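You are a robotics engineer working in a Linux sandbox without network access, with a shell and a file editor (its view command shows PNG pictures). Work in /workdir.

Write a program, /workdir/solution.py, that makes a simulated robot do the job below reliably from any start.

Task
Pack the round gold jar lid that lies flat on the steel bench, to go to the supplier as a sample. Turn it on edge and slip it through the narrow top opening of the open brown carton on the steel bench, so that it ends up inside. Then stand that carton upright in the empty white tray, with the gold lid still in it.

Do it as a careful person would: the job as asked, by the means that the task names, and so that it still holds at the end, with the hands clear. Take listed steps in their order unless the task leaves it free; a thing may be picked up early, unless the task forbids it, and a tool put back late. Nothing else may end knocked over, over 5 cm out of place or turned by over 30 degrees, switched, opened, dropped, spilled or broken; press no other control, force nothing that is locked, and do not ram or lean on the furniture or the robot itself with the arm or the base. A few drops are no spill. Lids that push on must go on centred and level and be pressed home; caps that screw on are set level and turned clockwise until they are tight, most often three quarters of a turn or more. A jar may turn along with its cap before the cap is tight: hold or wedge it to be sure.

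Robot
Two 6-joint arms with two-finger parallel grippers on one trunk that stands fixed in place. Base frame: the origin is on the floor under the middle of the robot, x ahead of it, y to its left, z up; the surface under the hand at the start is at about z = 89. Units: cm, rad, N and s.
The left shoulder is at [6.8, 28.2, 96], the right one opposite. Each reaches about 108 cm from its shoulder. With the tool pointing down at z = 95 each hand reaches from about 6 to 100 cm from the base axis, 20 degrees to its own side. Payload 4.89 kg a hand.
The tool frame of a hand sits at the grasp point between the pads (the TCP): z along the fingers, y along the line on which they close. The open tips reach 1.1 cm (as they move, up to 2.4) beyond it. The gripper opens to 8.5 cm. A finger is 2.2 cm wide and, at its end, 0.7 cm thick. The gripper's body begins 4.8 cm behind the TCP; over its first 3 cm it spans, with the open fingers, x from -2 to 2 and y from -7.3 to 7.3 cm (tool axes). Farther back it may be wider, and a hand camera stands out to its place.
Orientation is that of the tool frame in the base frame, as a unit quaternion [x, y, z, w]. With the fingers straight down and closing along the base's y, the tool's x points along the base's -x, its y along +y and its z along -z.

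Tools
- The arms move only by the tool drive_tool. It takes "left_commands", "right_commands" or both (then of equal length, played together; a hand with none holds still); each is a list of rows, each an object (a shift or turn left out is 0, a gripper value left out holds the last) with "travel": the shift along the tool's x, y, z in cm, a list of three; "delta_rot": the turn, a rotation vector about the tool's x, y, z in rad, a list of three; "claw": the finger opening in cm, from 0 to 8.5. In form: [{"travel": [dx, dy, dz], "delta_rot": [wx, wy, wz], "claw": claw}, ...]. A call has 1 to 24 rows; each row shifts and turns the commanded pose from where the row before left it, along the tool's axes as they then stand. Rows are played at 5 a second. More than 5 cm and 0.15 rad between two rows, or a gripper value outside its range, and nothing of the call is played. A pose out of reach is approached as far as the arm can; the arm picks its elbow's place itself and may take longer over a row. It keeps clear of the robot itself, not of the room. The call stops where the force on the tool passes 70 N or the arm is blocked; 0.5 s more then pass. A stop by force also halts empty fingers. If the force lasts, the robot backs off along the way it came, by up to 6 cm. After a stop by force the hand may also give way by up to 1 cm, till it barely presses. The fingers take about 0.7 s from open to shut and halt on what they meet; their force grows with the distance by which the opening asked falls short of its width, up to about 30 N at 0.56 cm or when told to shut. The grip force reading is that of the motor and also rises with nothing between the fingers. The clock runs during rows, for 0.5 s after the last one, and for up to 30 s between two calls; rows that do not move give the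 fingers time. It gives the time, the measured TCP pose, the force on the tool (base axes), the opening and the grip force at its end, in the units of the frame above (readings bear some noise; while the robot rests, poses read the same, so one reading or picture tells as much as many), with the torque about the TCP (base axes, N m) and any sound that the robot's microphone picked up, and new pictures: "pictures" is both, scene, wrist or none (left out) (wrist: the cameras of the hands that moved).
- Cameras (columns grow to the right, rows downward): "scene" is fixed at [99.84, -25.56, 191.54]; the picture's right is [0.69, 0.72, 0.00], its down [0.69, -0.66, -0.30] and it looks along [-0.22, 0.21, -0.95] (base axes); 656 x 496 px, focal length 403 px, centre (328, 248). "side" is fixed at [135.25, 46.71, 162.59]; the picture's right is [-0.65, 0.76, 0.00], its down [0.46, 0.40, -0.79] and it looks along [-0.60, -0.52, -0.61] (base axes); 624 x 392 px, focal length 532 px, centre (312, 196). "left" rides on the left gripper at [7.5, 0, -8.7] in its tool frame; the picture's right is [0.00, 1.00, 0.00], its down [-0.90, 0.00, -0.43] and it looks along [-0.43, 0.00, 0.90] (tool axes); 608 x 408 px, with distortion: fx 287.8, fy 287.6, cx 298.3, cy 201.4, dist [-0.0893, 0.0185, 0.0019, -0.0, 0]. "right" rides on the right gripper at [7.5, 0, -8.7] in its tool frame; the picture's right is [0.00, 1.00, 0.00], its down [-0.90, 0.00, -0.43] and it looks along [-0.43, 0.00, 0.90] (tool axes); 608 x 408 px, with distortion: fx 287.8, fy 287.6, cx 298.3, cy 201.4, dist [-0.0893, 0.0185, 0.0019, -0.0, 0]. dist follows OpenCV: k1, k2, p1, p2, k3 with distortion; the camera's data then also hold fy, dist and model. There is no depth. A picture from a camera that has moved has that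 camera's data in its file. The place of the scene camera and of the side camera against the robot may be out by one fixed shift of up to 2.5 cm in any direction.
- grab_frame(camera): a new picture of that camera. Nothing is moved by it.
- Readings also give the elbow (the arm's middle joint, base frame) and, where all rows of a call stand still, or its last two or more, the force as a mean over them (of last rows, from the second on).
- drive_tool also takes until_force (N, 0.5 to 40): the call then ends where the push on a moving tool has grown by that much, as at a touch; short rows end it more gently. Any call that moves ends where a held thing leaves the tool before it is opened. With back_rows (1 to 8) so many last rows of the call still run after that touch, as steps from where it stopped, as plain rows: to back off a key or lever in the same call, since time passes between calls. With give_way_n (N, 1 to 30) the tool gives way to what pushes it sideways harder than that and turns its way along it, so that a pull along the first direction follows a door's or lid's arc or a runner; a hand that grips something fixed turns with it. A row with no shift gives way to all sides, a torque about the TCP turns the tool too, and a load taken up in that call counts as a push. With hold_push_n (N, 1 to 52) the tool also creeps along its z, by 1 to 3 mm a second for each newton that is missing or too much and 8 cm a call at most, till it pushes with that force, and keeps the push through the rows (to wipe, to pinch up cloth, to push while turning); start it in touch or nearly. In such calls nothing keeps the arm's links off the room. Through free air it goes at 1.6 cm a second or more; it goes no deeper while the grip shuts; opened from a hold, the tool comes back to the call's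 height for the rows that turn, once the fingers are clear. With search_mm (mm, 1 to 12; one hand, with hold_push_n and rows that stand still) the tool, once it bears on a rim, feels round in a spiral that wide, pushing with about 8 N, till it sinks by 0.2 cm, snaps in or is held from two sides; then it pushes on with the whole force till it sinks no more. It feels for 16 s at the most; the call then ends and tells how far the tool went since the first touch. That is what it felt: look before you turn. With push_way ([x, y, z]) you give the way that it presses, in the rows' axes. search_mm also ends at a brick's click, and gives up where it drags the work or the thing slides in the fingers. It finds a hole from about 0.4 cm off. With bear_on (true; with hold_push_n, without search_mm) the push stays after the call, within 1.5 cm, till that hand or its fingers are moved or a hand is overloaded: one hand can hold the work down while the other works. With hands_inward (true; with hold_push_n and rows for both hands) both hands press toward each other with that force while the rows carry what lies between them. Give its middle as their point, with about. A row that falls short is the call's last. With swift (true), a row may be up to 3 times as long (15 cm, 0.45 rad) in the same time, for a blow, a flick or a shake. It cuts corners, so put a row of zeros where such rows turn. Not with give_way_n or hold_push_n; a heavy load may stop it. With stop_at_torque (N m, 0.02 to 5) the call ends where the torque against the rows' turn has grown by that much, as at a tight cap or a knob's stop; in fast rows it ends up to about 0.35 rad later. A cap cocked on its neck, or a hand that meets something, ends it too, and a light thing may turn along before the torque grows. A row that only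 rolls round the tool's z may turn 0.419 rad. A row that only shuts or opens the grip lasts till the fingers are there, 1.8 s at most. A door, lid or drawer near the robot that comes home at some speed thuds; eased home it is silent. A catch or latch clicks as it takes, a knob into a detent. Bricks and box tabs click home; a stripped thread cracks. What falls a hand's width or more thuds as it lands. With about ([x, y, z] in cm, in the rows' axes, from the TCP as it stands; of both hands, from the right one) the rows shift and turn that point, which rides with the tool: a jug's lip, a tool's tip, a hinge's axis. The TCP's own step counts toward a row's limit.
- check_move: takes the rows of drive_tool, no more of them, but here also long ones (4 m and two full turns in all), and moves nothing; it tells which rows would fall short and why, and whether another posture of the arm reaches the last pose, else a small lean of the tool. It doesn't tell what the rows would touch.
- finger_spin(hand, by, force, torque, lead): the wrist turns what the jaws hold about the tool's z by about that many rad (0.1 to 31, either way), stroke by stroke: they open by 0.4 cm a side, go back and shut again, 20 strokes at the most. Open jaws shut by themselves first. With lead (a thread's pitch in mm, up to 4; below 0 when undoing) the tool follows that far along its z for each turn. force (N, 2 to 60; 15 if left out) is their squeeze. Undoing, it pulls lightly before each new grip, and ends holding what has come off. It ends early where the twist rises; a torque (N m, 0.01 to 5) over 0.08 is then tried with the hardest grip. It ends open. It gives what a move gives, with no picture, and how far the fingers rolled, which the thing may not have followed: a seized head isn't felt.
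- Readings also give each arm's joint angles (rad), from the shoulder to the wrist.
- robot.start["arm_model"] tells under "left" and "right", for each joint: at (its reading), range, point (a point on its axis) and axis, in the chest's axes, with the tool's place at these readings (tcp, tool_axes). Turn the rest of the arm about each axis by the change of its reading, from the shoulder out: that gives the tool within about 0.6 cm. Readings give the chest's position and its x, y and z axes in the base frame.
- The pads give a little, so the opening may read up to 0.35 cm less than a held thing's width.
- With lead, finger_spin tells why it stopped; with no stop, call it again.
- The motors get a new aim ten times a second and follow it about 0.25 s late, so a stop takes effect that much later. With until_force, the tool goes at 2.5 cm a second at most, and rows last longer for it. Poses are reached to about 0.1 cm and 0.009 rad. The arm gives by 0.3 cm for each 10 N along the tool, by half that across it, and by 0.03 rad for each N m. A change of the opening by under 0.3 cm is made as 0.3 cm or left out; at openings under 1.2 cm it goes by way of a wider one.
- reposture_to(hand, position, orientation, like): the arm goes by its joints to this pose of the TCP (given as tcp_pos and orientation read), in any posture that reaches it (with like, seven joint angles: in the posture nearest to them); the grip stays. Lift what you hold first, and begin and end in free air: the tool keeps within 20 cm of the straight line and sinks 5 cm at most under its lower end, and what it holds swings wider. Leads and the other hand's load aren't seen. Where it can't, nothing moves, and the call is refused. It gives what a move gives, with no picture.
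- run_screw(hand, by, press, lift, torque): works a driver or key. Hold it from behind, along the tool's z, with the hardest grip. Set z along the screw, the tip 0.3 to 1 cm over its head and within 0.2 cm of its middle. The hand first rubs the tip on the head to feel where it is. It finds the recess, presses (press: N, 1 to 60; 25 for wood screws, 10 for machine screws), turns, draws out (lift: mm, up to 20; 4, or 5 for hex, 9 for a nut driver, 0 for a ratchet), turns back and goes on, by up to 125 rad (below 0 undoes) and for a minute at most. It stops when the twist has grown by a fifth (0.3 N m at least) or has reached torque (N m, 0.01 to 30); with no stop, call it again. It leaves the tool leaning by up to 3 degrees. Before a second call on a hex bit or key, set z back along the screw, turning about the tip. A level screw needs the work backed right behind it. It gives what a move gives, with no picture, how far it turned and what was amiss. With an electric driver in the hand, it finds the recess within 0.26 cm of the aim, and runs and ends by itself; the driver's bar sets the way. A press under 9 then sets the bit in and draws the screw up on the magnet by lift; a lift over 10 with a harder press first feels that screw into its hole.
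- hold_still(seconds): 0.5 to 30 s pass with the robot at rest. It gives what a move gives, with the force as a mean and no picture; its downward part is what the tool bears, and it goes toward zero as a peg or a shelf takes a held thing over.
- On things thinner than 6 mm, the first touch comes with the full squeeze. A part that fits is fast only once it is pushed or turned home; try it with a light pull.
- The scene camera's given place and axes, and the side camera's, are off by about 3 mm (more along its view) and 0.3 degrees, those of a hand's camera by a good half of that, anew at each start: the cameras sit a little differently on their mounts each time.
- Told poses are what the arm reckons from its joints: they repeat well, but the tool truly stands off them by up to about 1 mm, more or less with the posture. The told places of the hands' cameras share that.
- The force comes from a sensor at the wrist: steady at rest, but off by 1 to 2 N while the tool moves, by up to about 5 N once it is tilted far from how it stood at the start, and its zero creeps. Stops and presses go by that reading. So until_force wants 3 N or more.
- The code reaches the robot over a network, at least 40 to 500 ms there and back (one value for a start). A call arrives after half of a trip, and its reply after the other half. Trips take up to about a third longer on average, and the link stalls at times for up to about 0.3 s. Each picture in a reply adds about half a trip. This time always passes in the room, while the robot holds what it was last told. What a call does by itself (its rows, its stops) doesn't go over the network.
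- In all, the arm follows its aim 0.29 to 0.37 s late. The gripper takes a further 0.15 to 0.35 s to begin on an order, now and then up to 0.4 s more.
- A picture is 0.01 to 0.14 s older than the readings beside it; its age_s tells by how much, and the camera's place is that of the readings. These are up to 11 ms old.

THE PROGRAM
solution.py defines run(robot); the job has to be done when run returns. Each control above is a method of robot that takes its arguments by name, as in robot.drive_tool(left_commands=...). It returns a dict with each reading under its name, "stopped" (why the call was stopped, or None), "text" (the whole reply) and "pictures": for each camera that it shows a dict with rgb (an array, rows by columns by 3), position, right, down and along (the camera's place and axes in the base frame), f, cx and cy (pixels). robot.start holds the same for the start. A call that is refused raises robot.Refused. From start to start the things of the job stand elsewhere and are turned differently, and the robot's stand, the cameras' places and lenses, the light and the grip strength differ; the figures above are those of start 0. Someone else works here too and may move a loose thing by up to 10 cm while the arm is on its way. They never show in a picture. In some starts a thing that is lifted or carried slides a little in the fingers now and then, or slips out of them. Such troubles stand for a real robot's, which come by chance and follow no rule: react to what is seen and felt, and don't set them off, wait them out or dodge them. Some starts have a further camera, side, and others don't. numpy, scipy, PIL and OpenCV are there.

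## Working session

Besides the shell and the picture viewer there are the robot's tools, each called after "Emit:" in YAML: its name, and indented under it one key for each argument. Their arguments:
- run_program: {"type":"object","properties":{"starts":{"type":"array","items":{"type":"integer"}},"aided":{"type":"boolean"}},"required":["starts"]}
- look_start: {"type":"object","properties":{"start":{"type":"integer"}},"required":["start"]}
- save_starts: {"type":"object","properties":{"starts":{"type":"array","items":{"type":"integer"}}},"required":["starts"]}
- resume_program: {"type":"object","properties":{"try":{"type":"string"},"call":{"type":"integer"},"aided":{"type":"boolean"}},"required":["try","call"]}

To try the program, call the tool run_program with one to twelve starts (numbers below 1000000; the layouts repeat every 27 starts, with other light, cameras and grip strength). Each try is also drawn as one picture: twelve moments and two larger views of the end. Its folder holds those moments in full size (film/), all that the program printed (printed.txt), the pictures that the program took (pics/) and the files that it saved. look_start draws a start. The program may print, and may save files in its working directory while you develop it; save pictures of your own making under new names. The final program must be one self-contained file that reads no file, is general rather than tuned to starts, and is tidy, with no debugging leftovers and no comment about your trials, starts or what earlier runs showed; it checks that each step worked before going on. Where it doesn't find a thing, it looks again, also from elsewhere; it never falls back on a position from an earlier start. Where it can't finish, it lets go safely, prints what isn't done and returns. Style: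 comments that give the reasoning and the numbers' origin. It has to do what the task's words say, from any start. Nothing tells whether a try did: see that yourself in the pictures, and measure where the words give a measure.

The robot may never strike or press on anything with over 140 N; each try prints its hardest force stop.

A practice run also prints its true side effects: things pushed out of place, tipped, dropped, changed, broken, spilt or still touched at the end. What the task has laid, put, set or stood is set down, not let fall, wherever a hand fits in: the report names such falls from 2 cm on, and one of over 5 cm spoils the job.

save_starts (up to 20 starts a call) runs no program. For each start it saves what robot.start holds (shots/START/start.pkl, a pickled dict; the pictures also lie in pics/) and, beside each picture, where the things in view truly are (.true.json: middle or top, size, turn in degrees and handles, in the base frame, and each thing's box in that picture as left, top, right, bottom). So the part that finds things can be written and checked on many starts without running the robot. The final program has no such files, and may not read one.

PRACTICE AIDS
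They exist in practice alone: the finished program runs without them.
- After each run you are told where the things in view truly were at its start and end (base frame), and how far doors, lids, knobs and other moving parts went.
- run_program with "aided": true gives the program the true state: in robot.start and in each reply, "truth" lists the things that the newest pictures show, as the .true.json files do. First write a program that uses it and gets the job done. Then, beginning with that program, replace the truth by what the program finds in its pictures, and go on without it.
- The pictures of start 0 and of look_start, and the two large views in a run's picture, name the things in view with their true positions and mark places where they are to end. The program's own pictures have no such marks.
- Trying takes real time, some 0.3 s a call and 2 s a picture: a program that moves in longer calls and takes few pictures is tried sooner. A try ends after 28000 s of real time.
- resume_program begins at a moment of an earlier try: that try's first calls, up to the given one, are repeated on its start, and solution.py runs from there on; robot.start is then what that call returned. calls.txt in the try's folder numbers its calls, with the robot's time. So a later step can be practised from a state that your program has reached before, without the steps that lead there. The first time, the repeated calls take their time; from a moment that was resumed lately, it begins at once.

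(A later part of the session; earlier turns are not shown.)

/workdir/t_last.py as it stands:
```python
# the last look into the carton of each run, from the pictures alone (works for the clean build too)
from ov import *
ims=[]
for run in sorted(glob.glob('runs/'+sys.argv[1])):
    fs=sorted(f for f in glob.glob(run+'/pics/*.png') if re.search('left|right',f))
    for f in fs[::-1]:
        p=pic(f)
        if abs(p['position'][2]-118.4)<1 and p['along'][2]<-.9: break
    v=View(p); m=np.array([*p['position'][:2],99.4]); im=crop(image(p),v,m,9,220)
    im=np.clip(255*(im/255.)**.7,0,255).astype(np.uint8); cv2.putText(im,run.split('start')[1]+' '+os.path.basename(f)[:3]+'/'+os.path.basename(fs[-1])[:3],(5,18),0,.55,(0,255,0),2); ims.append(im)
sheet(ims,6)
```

Emit:
run_program:
  starts: [384,385,386,387,393,396,397,403,404,405,408,409]

```text
start 384: the program ran to its end; ended at 123 s after 59 calls; force stops 0; side effects: none; picture: runs/033_start384/film.png
truly, at the start (base frame, cm): lid middle [66.2, 20.0, 89.7], turned -90.0 degrees; box top [72.2, 11.3, 89.4], turned 57.0 degrees; soap box middle [72.2, 11.3, 94.0], turned 57.0 degrees; white drying tray top [91.9, -22.0, 89.4], turned 81.0 degrees; soap box flap middle [69.3, 13.2, 100.7], turned to 135.0 degrees (shut 0.0, open 135.0); batch card middle [64.0, -36.0, 89.0], turned -87.0 degrees
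truly, at the end (base frame, cm): lid middle [88.3, -25.1, 92.2], turned 56.0 degrees; soap box middle [89.1, -24.8, 94.4], turned 56.0 degrees; white drying tray top [91.9, -22.0, 89.4], turned 81.0 degrees; batch card middle [64.0, -36.0, 89.0], turned -87.0 degrees
truly, parts that move: soap box flap turns from 0 (shut) to 135 (open) degrees: 135 at the start, 135 to 135 on the way, 135 at the end; eleventh wire peg turns from 0 (shut) to 360 (open) degrees: -0 at the start, -0 to -0 on the way, -0 at the end; tenth wire peg turns from 0 (shut) to 360 (open) degrees: -0 at the start, -0 to -0 on the way, -0 at the end; soap cutter handle turns from 0 (shut) to 74 (open) degrees: 74 at the start, 74 to 74 on the way, 74 at the end; ninth wire peg turns from 0 (shut) to 360 (open) degrees: 0 at the start, 0 to 0 on the way, 0 at the end
Done: the lid is in the carton, which stands in the tray.

start 385: the program ran to its end; ended at 109 s after 60 calls; force stops 0; side effects: none; picture: runs/033_start385/film.png
truly, at the start (base frame, cm): lid middle [71.2, 20.0, 89.7], turned -90.0 degrees; box top [65.1, -3.2, 89.4], turned -89.0 degrees; soap box middle [65.1, -3.2, 94.0], turned -89.0 degrees; white drying tray top [91.7, -21.5, 89.4], turned 122.0 degrees; soap box flap middle [68.6, -3.1, 100.7], turned to 135.0 degrees (shut 0.0, open 135.0); batch card middle [69.0, -36.0, 89.0], turned -87.0 degrees
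truly, at the end (base frame, cm): lid middle [89.5, -18.5, 92.2], turned -90.0 degrees; box top [90.2, -18.7, 89.8], turned -89.0 degrees; soap box middle [90.2, -18.7, 94.4], turned -89.0 degrees; white drying tray top [91.7, -21.5, 89.4], turned 122.0 degrees; batch card middle [69.0, -36.0, 89.0], turned -87.0 degrees
truly, parts that move: soap box flap turns from 0 (shut) to 135 (open) degrees: 135 at the start, 135 to 135 on the way, 135 at the end; soap cutter handle turns from 0 (shut) to 74 (open) degrees: 74 at the start, 74 to 74 on the way, 74 at the end; eleventh wire peg turns from 0 (shut) to 360 (open) degrees: -0 at the start, -0 to -0 on the way, -0 at the end; tenth wire peg turns from 0 (shut) to 360 (open) degrees: -0 at the start, -0 to -0 on the way, -0 at the end; ninth wire peg turns from 0 (shut) to 360 (open) degrees: 0 at the start, 0 to 0 on the way, 0 at the end
Done: the lid is in the carton, which stands in the tray.

start 386: the program ran to its end; ended at 96 s after 57 calls; force stops 0; side effects: none; picture: runs/033_start386/film.png
truly, at the start (base frame, cm): lid middle [65.0, 25.8, 89.7], turned -90.0 degrees; box top [48.6, 1.9, 89.4], turned 101.0 degrees; soap box middle [48.6, 1.9, 94.0], turned 101.0 degrees; white drying tray top [73.0, -6.6, 89.4], turned 141.0 degrees; soap box flap middle [45.2, 1.2, 100.7], turned to 135.0 degrees (shut 0.0, open 135.0); batch card middle [59.0, -36.0, 89.0], turned -87.0 degrees; drying tray middle [73.0, -6.6, 90.1], turned 141.0 degrees; soap cutter handle middle [91.5, 50.0, 104.9], turned to 74.0 degrees (shut 0.0, open 74.0)
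truly, at the end (base frame, cm): lid middle [70.7, -6.0, 92.2], turned 101.0 degrees; box top [70.7, -5.1, 89.8], turned 101.0 degrees; soap box middle [70.7, -5.1, 94.4], turned 101.0 degrees; white drying tray top [73.0, -6.6, 89.4], turned 141.0 degrees; batch card middle [59.0, -36.0, 89.0], turned -87.0 degrees; soap cutter handle middle [91.5, 50.0, 104.9], turned to 74.0 degrees (shut 0.0, open 74.0)
truly, parts that move: soap box flap turns from 0 (shut) to 135 (open) degrees: 135 at the start, 135 to 135 on the way, 135 at the end; soap cutter handle turns from 0 (shut) to 74 (open) degrees: 74 at the start, 74 to 74 on the way, 74 at the end; eleventh wire peg turns from 0 (shut) to 360 (open) degrees: -0 at the start, -0 to -0 on the way, -0 at the end; tenth wire peg turns from 0 (shut) to 360 (open) degrees: -0 at the start, -0 to -0 on the way, -0 at the end; ninth wire peg turns from 0 (shut) to 360 (open) degrees: 0 at the start, 0 to 0 on the way, 0 at the end; eighth wire peg turns from 0 (shut) to 360 (open) degrees: -0 at the start, -0 to -0 on the way, -0 at the end; seventh wire peg turns from 0 (shut) to 360 (open) degrees: -0 at the start, -0 to -0 on the way, -0 at the end; sixth wire peg turns from 0 (shut) to 360 (open) degrees: 0 at the start, 0 to 0 on the way, 0 at the end
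Done: the lid is in the carton, which stands in the tray.

start 387: the program ran to its end; ended at 134 s after 60 calls; force stops 0; side effects: none; picture: runs/033_start387/film.png
truly, at the start (base frame, cm): lid middle [72.8, 25.0, 89.7], turned -90.0 degrees; box top [71.2, -5.6, 89.4], turned 134.0 degrees; soap box middle [71.2, -5.6, 94.0], turned 134.0 degrees; white drying tray top [100.4, -31.2, 89.4], turned 0.0 degrees; soap box flap middle [68.7, -8.0, 100.7], turned to 135.0 degrees (shut 0.0, open 135.0); batch card middle [64.0, -31.0, 89.0], turned -87.0 degrees
truly, at the end (base frame, cm): lid middle [96.6, -32.0, 92.2], turned 113.0 degrees; box top [96.4, -31.4, 89.8], turned -66.0 degrees; soap box middle [96.4, -31.4, 94.4], turned -66.0 degrees; white drying tray top [100.4, -31.2, 89.4], turned 0.0 degrees; batch card middle [64.0, -31.0, 89.0], turned -87.0 degrees
truly, parts that move: soap box flap turns from 0 (shut) to 135 (open) degrees: 135 at the start, 135 to 135 on the way, 135 at the end; soap cutter handle turns from 0 (shut) to 74 (open) degrees: 74 at the start, 74 to 74 on the way, 74 at the end; eleventh wire peg turns from 0 (shut) to 360 (open) degrees: -0 at the start, -0 to -0 on the way, -0 at the end
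Done: the lid is in the carton, which stands in the tray.

start 393: the program ran to its end; ended at 114 s after 58 calls; force stops 0; side effects: none; picture: runs/033_start393/film.png
truly, at the start (base frame, cm): lid middle [73.0, 20.0, 89.7], turned -90.0 degrees; box top [74.3, 3.0, 89.4], turned -98.0 degrees; soap box middle [74.3, 3.0, 94.0], turned -98.0 degrees; white drying tray top [86.3, -24.8, 89.4], turned 68.0 degrees; batch card middle [64.0, -36.0, 89.0], turned -87.0 degrees; soap box flap middle [77.7, 2.5, 100.7], turned to 135.0 degrees (shut 0.0, open 135.0); drying tray middle [86.3, -24.8, 90.1], turned 68.0 degrees
truly, at the end (base frame, cm): lid middle [85.6, -25.6, 92.2], turned 83.0 degrees; box top [86.5, -24.7, 89.8], turned -97.0 degrees; soap box middle [86.5, -24.7, 94.4], turned -97.0 degrees; white drying tray top [86.3, -24.8, 89.4], turned 68.0 degrees; batch card middle [64.0, -36.0, 89.0], turned -87.0 degrees
truly, parts that move: soap box flap turns from 0 (shut) to 135 (open) degrees: 135 at the start, 135 to 135 on the way, 135 at the end; soap cutter handle turns from 0 (shut) to 74 (open) degrees: 74 at the start, 74 to 74 on the way, 74 at the end
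Done: the lid is in the carton, which stands in the tray.

start 396: the program ran to its end; ended at 117 s after 61 calls; force stops 0; side effects: none; picture: runs/033_start396/film.png
truly, at the start (base frame, cm): lid middle [70.0, 25.2, 89.7], turned -90.0 degrees; box top [56.3, 32.2, 89.4], turned -7.0 degrees; soap box middle [56.3, 32.2, 94.0], turned -7.0 degrees; white drying tray top [88.3, -20.1, 89.4], turned 42.0 degrees; soap box flap middle [56.7, 35.6, 100.7], turned to 135.0 degrees (shut 0.0, open 135.0); soap cutter handle middle [96.5, 50.0, 104.9], turned to 74.0 degrees (shut 0.0, open 74.0); ninth wire peg middle [104.1, 40.9, 113.8], turned to 0.0 degrees (shut 0.0, open 360.0); eleventh wire peg middle [104.1, 35.1, 113.8], turned to -0.0 degrees (shut 0.0, open 360.0); sixth wire peg middle [104.1, 49.4, 113.8], turned to 0.0 degrees (shut 0.0, open 360.0); batch card middle [64.0, -36.0, 89.0], turned -87.0 degrees
truly, at the end (base frame, cm): lid middle [88.7, -20.2, 92.2], turned 171.0 degrees; box top [88.1, -20.1, 89.8], turned -8.0 degrees; soap box middle [88.1, -20.1, 94.4], turned -8.0 degrees; white drying tray top [88.3, -20.1, 89.4], turned 42.0 degrees; batch card middle [64.0, -36.0, 89.0], turned -87.0 degrees
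truly, parts that move: soap box flap turns from 0 (shut) to 135 (open) degrees: 135 at the start, 135 to 135 on the way, 135 at the end; soap cutter handle turns from 0 (shut) to 74 (open) degrees: 74 at the start, 74 to 74 on the way, 74 at the end; ninth wire peg turns from 0 (shut) to 360 (open) degrees: 0 at the start, 0 to 0 on the way, 0 at the end; eleventh wire peg turns from 0 (shut) to 360 (open) degrees: -0 at the start, -0 to -0 on the way, -0 at the end; sixth wire peg turns from 0 (shut) to 360 (open) degrees: 0 at the start, 0 to 0 on the way, 0 at the end
Done: the lid is in the carton, which stands in the tray.

start 397: the program ran to its end; ended at 110 s after 57 calls; force stops 0; side effects: none; picture: runs/033_start397/film.png
truly, at the start (base frame, cm): lid middle [70.0, 18.5, 89.7], turned -90.0 degrees; box top [50.7, -15.4, 89.4], turned 132.0 degrees; soap box middle [50.7, -15.4, 94.0], turned 132.0 degrees; white drying tray top [77.3, -6.9, 89.4], turned -44.0 degrees; soap box flap middle [48.1, -17.7, 100.7], turned to 135.0 degrees (shut 0.0, open 135.0); batch card middle [64.0, -41.0, 89.0], turned -87.0 degrees; drying tray middle [77.3, -6.9, 90.1], turned -44.0 degrees
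truly, at the end (base frame, cm): lid middle [75.4, -5.2, 92.2], turned 129.0 degrees; box top [75.1, -4.6, 89.8], turned 132.0 degrees; soap box middle [75.1, -4.6, 94.4], turned 132.0 degrees; white drying tray top [77.3, -6.9, 89.4], turned -44.0 degrees; batch card middle [64.0, -41.0, 89.0], turned -87.0 degrees
truly, parts that move: soap box flap turns from 0 (shut) to 135 (open) degrees: 135 at the start, 135 to 135 on the way, 135 at the end; soap cutter handle turns from 0 (shut) to 74 (open) degrees: 74 at the start, 74 to 74 on the way, 74 at the end; eleventh wire peg turns from 0 (shut) to 360 (open) degrees: -0 at the start, -0 to -0 on the way, -0 at the end; tenth wire peg turns from 0 (shut) to 360 (open) degrees: -0 at the start, -0 to -0 on the way, -0 at the end; ninth wire peg turns from 0 (shut) to 360 (open) degrees: 0 at the start, 0 to 0 on the way, 0 at the end; eighth wire peg turns from 0 (shut) to 360 (open) degrees: -0 at the start, -0 to -0 on the way, -0 at the end; seventh wire peg turns from 0 (shut) to 360 (open) degrees: -0 at the start, -0 to -0 on the way, -0 at the end
Done: the lid is in the carton, which stands in the tray.

start 403: the program ran to its end; ended at 114 s after 60 calls; force stops 0; side effects: none; picture: runs/033_start403/film.png
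truly, at the start (base frame, cm): lid middle [75.0, 16.7, 89.7], turned -90.0 degrees; box top [59.7, 5.5, 89.4], turned -113.0 degrees; soap box middle [59.7, 5.5, 94.0], turned -113.0 degrees; white drying tray top [96.6, -17.1, 89.4], turned 80.0 degrees; soap box flap middle [62.9, 4.1, 100.7], turned to 135.0 degrees (shut 0.0, open 135.0); batch card middle [69.0, -36.0, 89.0], turned -87.0 degrees
truly, at the end (base frame, cm): box top [97.3, -14.4, 89.8], turned -114.0 degrees; soap box middle [97.3, -14.4, 94.4], turned -114.0 degrees; white drying tray top [96.6, -17.1, 89.4], turned 80.0 degrees; batch card middle [69.0, -36.0, 89.0], turned -87.0 degrees
truly, parts that move: soap box flap turns from 0 (shut) to 135 (open) degrees: 135 at the start, 135 to 135 on the way, 135 at the end; eleventh wire peg turns from 0 (shut) to 360 (open) degrees: -0 at the start, -0 to -0 on the way, -0 at the end; tenth wire peg turns from 0 (shut) to 360 (open) degrees: -0 at the start, -0 to -0 on the way, -0 at the end; soap cutter handle turns from 0 (shut) to 74 (open) degrees: 74 at the start, 74 to 74 on the way, 74 at the end; ninth wire peg turns from 0 (shut) to 360 (open) degrees: 0 at the start, 0 to 0 on the way, 0 at the end; eighth wire peg turns from 0 (shut) to 360 (open) degrees: -0 at the start, -0 to -0 on the way, -0 at the end; seventh wire peg turns from 0 (shut) to 360 (open) degrees: -0 at the start, -0 to -0 on the way, -0 at the end
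Done: the lid is in the carton, which stands in the tray.

start 404: the program ran to its end; ended at 162 s after 79 calls; force stops 0; side effects: none; picture: runs/033_start404/film.png
truly, at the start (base frame, cm): lid middle [74.3, 15.0, 89.7], turned -90.0 degrees; box top [67.9, -15.6, 89.4], turned 138.0 degrees; soap box middle [67.9, -15.6, 94.0], turned 138.0 degrees; white drying tray top [98.5, -38.0, 89.4], turned -89.0 degrees; soap box flap middle [65.6, -18.2, 100.7], turned to 135.0 degrees (shut 0.0, open 135.0); batch card middle [64.0, -41.0, 89.0], turned -87.0 degrees
truly, at the end (base frame, cm): lid middle [99.0, -34.9, 92.2], turned -142.0 degrees; box top [98.3, -35.5, 89.8], turned -143.0 degrees; soap box middle [98.3, -35.5, 94.4], turned -143.0 degrees; white drying tray top [98.5, -38.0, 89.4], turned -89.0 degrees; batch card middle [64.0, -41.0, 89.0], turned -87.0 degrees
truly, parts that move: soap box flap turns from 0 (shut) to 135 (open) degrees: 135 at the start, 135 to 135 on the way, 135 at the end; eleventh wire peg turns from 0 (shut) to 360 (open) degrees: -0 at the start, -0 to -0 on the way, -0 at the end; tenth wire peg turns from 0 (shut) to 360 (open) degrees: -0 at the start, -0 to -0 on the way, -0 at the end; soap cutter handle turns from 0 (shut) to 74 (open) degrees: 74 at the start, 74 to 74 on the way, 74 at the end; ninth wire peg turns from 0 (shut) to 360 (open) degrees: 0 at the start, 0 to 0 on the way, 0 at the end; eighth wire peg turns from 0 (shut) to 360 (open) degrees: -0 at the start, -0 to -0 on the way, -0 at the end; sixth wire peg turns from 0 (shut) to 360 (open) degrees: 0 at the start, 0 to 0 on the way, 0 at the end
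Done: the lid is in the carton, which stands in the tray.

start 405: the program ran to its end; ended at 141 s after 73 calls; force stops 0; side effects: none; picture: runs/033_start405/film.png
truly, at the start (base frame, cm): lid middle [78.9, 20.0, 89.7], turned -90.0 degrees; box top [84.3, 10.1, 89.4], turned 89.0 degrees; soap box middle [84.3, 10.1, 94.0], turned 89.0 degrees; white drying tray top [96.0, -18.8, 89.4], turned -19.0 degrees; soap box flap middle [80.8, 10.1, 100.7], turned to 135.0 degrees (shut 0.0, open 135.0); batch card middle [69.0, -36.0, 89.0], turned -87.0 degrees
truly, at the end (base frame, cm): lid middle [87.8, -12.0, 92.2], turned 41.0 degrees; box top [88.1, -11.9, 89.8], turned -140.0 degrees; soap box middle [88.1, -11.9, 94.4], turned -140.0 degrees; white drying tray top [96.0, -18.8, 89.4], turned -19.0 degrees; batch card middle [69.0, -36.0, 89.0], turned -87.0 degrees
truly, parts that move: soap box flap turns from 0 (shut) to 135 (open) degrees: 135 at the start, 135 to 135 on the way, 135 at the end; eleventh wire peg turns from 0 (shut) to 360 (open) degrees: -0 at the start, -0 to -0 on the way, -0 at the end; tenth wire peg turns from 0 (shut) to 360 (open) degrees: -0 at the start, -0 to -0 on the way, -0 at the end; soap cutter handle turns from 0 (shut) to 74 (open) degrees: 74 at the start, 74 to 74 on the way, 74 at the end
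Done: the lid is in the carton, which stands in the tray.

start 408: the program ran to its end; ended at 125 s after 63 calls; force stops 0; side effects: none; picture: runs/033_start408/film.png
truly, at the start (base frame, cm): lid middle [78.2, 25.0, 89.7], turned -90.0 degrees; box top [62.1, 6.0, 89.4], turned -122.0 degrees; soap box middle [62.1, 6.0, 94.0], turned -122.0 degrees; white drying tray top [96.6, -27.7, 89.4], turned -41.0 degrees; batch card middle [69.0, -31.0, 89.0], turned -87.0 degrees; soap box flap middle [65.1, 4.2, 100.7], turned to 135.0 degrees (shut 0.0, open 135.0); soap cutter handle middle [101.5, 55.0, 104.9], turned to 74.0 degrees (shut 0.0, open 74.0); eleventh wire peg middle [109.1, 40.1, 113.8], turned to -0.0 degrees (shut 0.0, open 360.0); tenth wire peg middle [109.1, 43.0, 113.8], turned to -0.0 degrees (shut 0.0, open 360.0)
truly, at the end (base frame, cm): lid middle [93.0, -25.9, 92.1], turned 58.0 degrees; box top [94.2, -25.5, 89.8], turned -122.0 degrees; soap box middle [94.2, -25.5, 94.4], turned -122.0 degrees; white drying tray top [96.6, -27.7, 89.4], turned -41.0 degrees; batch card middle [69.0, -31.0, 89.0], turned -87.0 degrees
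truly, parts that move: soap box flap turns from 0 (shut) to 135 (open) degrees: 135 at the start, 135 to 135 on the way, 135 at the end; soap cutter handle turns from 0 (shut) to 74 (open) degrees: 74 at the start, 74 to 74 on the way, 74 at the end; eleventh wire peg turns from 0 (shut) to 360 (open) degrees: -0 at the start, -0 to -0 on the way, -0 at the end; tenth wire peg turns from 0 (shut) to 360 (open) degrees: -0 at the start, -0 to -0 on the way, -0 at the end
Done: the lid is in the carton, which stands in the tray.

start 409: the program ran to its end; ended at 108 s after 60 calls; force stops 0; side effects: none; picture: runs/033_start409/film.png
truly, at the start (base frame, cm): lid middle [73.3, 15.0, 89.7], turned -90.0 degrees; box top [77.4, -7.8, 89.4], turned 41.0 degrees; soap box middle [77.4, -7.8, 94.0], turned 41.0 degrees; white drying tray top [91.0, -35.8, 89.4], turned 5.0 degrees; batch card middle [64.0, -41.0, 89.0], turned -87.0 degrees; soap box flap middle [75.1, -5.2, 100.7], turned to 135.0 degrees (shut 0.0, open 135.0)
truly, at the end (base frame, cm): lid middle [87.6, -36.8, 92.2], turned 98.0 degrees; box top [87.4, -36.5, 89.8], turned 41.0 degrees; soap box middle [87.4, -36.5, 94.4], turned 41.0 degrees; white drying tray top [91.0, -35.8, 89.4], turned 5.0 degrees; batch card middle [64.0, -41.0, 89.0], turned -87.0 degrees; soap box flap middle [85.1, -33.9, 101.1], turned to 135.0 degrees (shut 0.0, open 135.0)
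truly, parts that move: soap box flap turns from 0 (shut) to 135 (open) degrees: 135 at the start, 135 to 135 on the way, 135 at the end; eleventh wire peg turns from 0 (shut) to 360 (open) degrees: -0 at the start, -0 to -0 on the way, -0 at the end; soap cutter handle turns from 0 (shut) to 74 (open) degrees: 74 at the start, 74 to 74 on the way, 74 at the end; tenth wire peg turns from 0 (shut) to 360 (open) degrees: -0 at the start, -0 to -0 on the way, -0 at the end; ninth wire peg turns from 0 (shut) to 360 (open) degrees: 0 at the start, 0 to 0 on the way, 0 at the end; eighth wire peg turns from 0 (shut) to 360 (open) degrees: -0 at the start, -0 to -0 on the way, -0 at the end
Done: the lid is in the carton, which stands in the tray.
```

```bash
cd /workdir && python3 t_last.py '033*'; cmp solution.py runs/033_start409/solution.py && echo same as run; grep -n '^import\|^from' solution.py; grep -c '_log\|truth\|pickle' solution.py; grep -n 'print(' solution.py
```

```text
same as run
10:from where the lid has come to rest.
14:import itertools
15:from functools import partial
16:from types import SimpleNamespace
18:import cv2
19:import numpy as np
20:from scipy.optimize import least_squares
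21:from scipy.spatial import Delaunay, cKDTree
22:from scipy.spatial.transform import Rotation
0
1389:            print("Done: the lid is in the carton, which stands in the tray.")
1393:            print("Setback:", trouble)
1399:        print("The hands could not be cleared:", trouble)
1400:    print("Not done:", "" if job.packed else "the lid is not in the carton, and",
```

View /workdir/v/a.png

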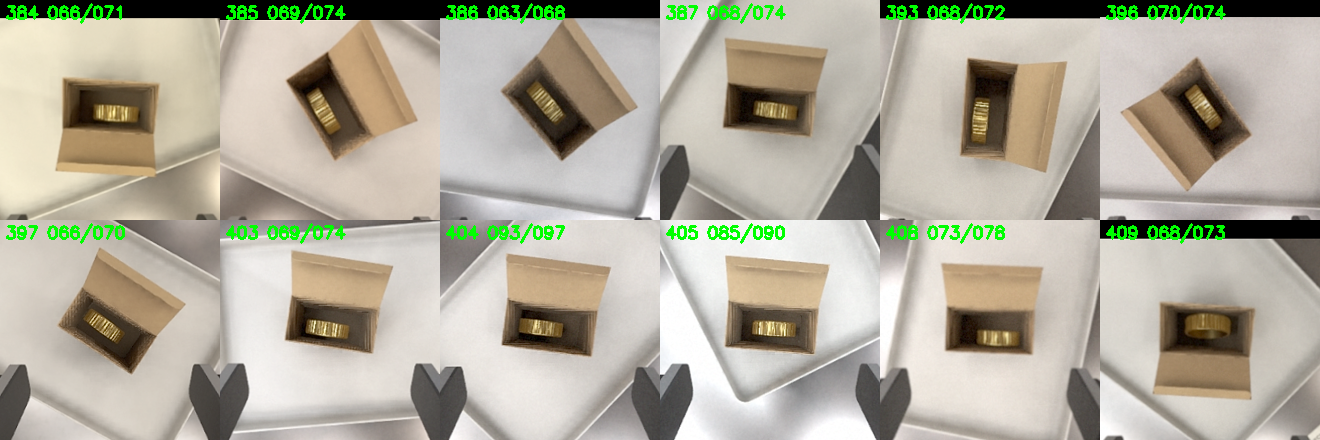

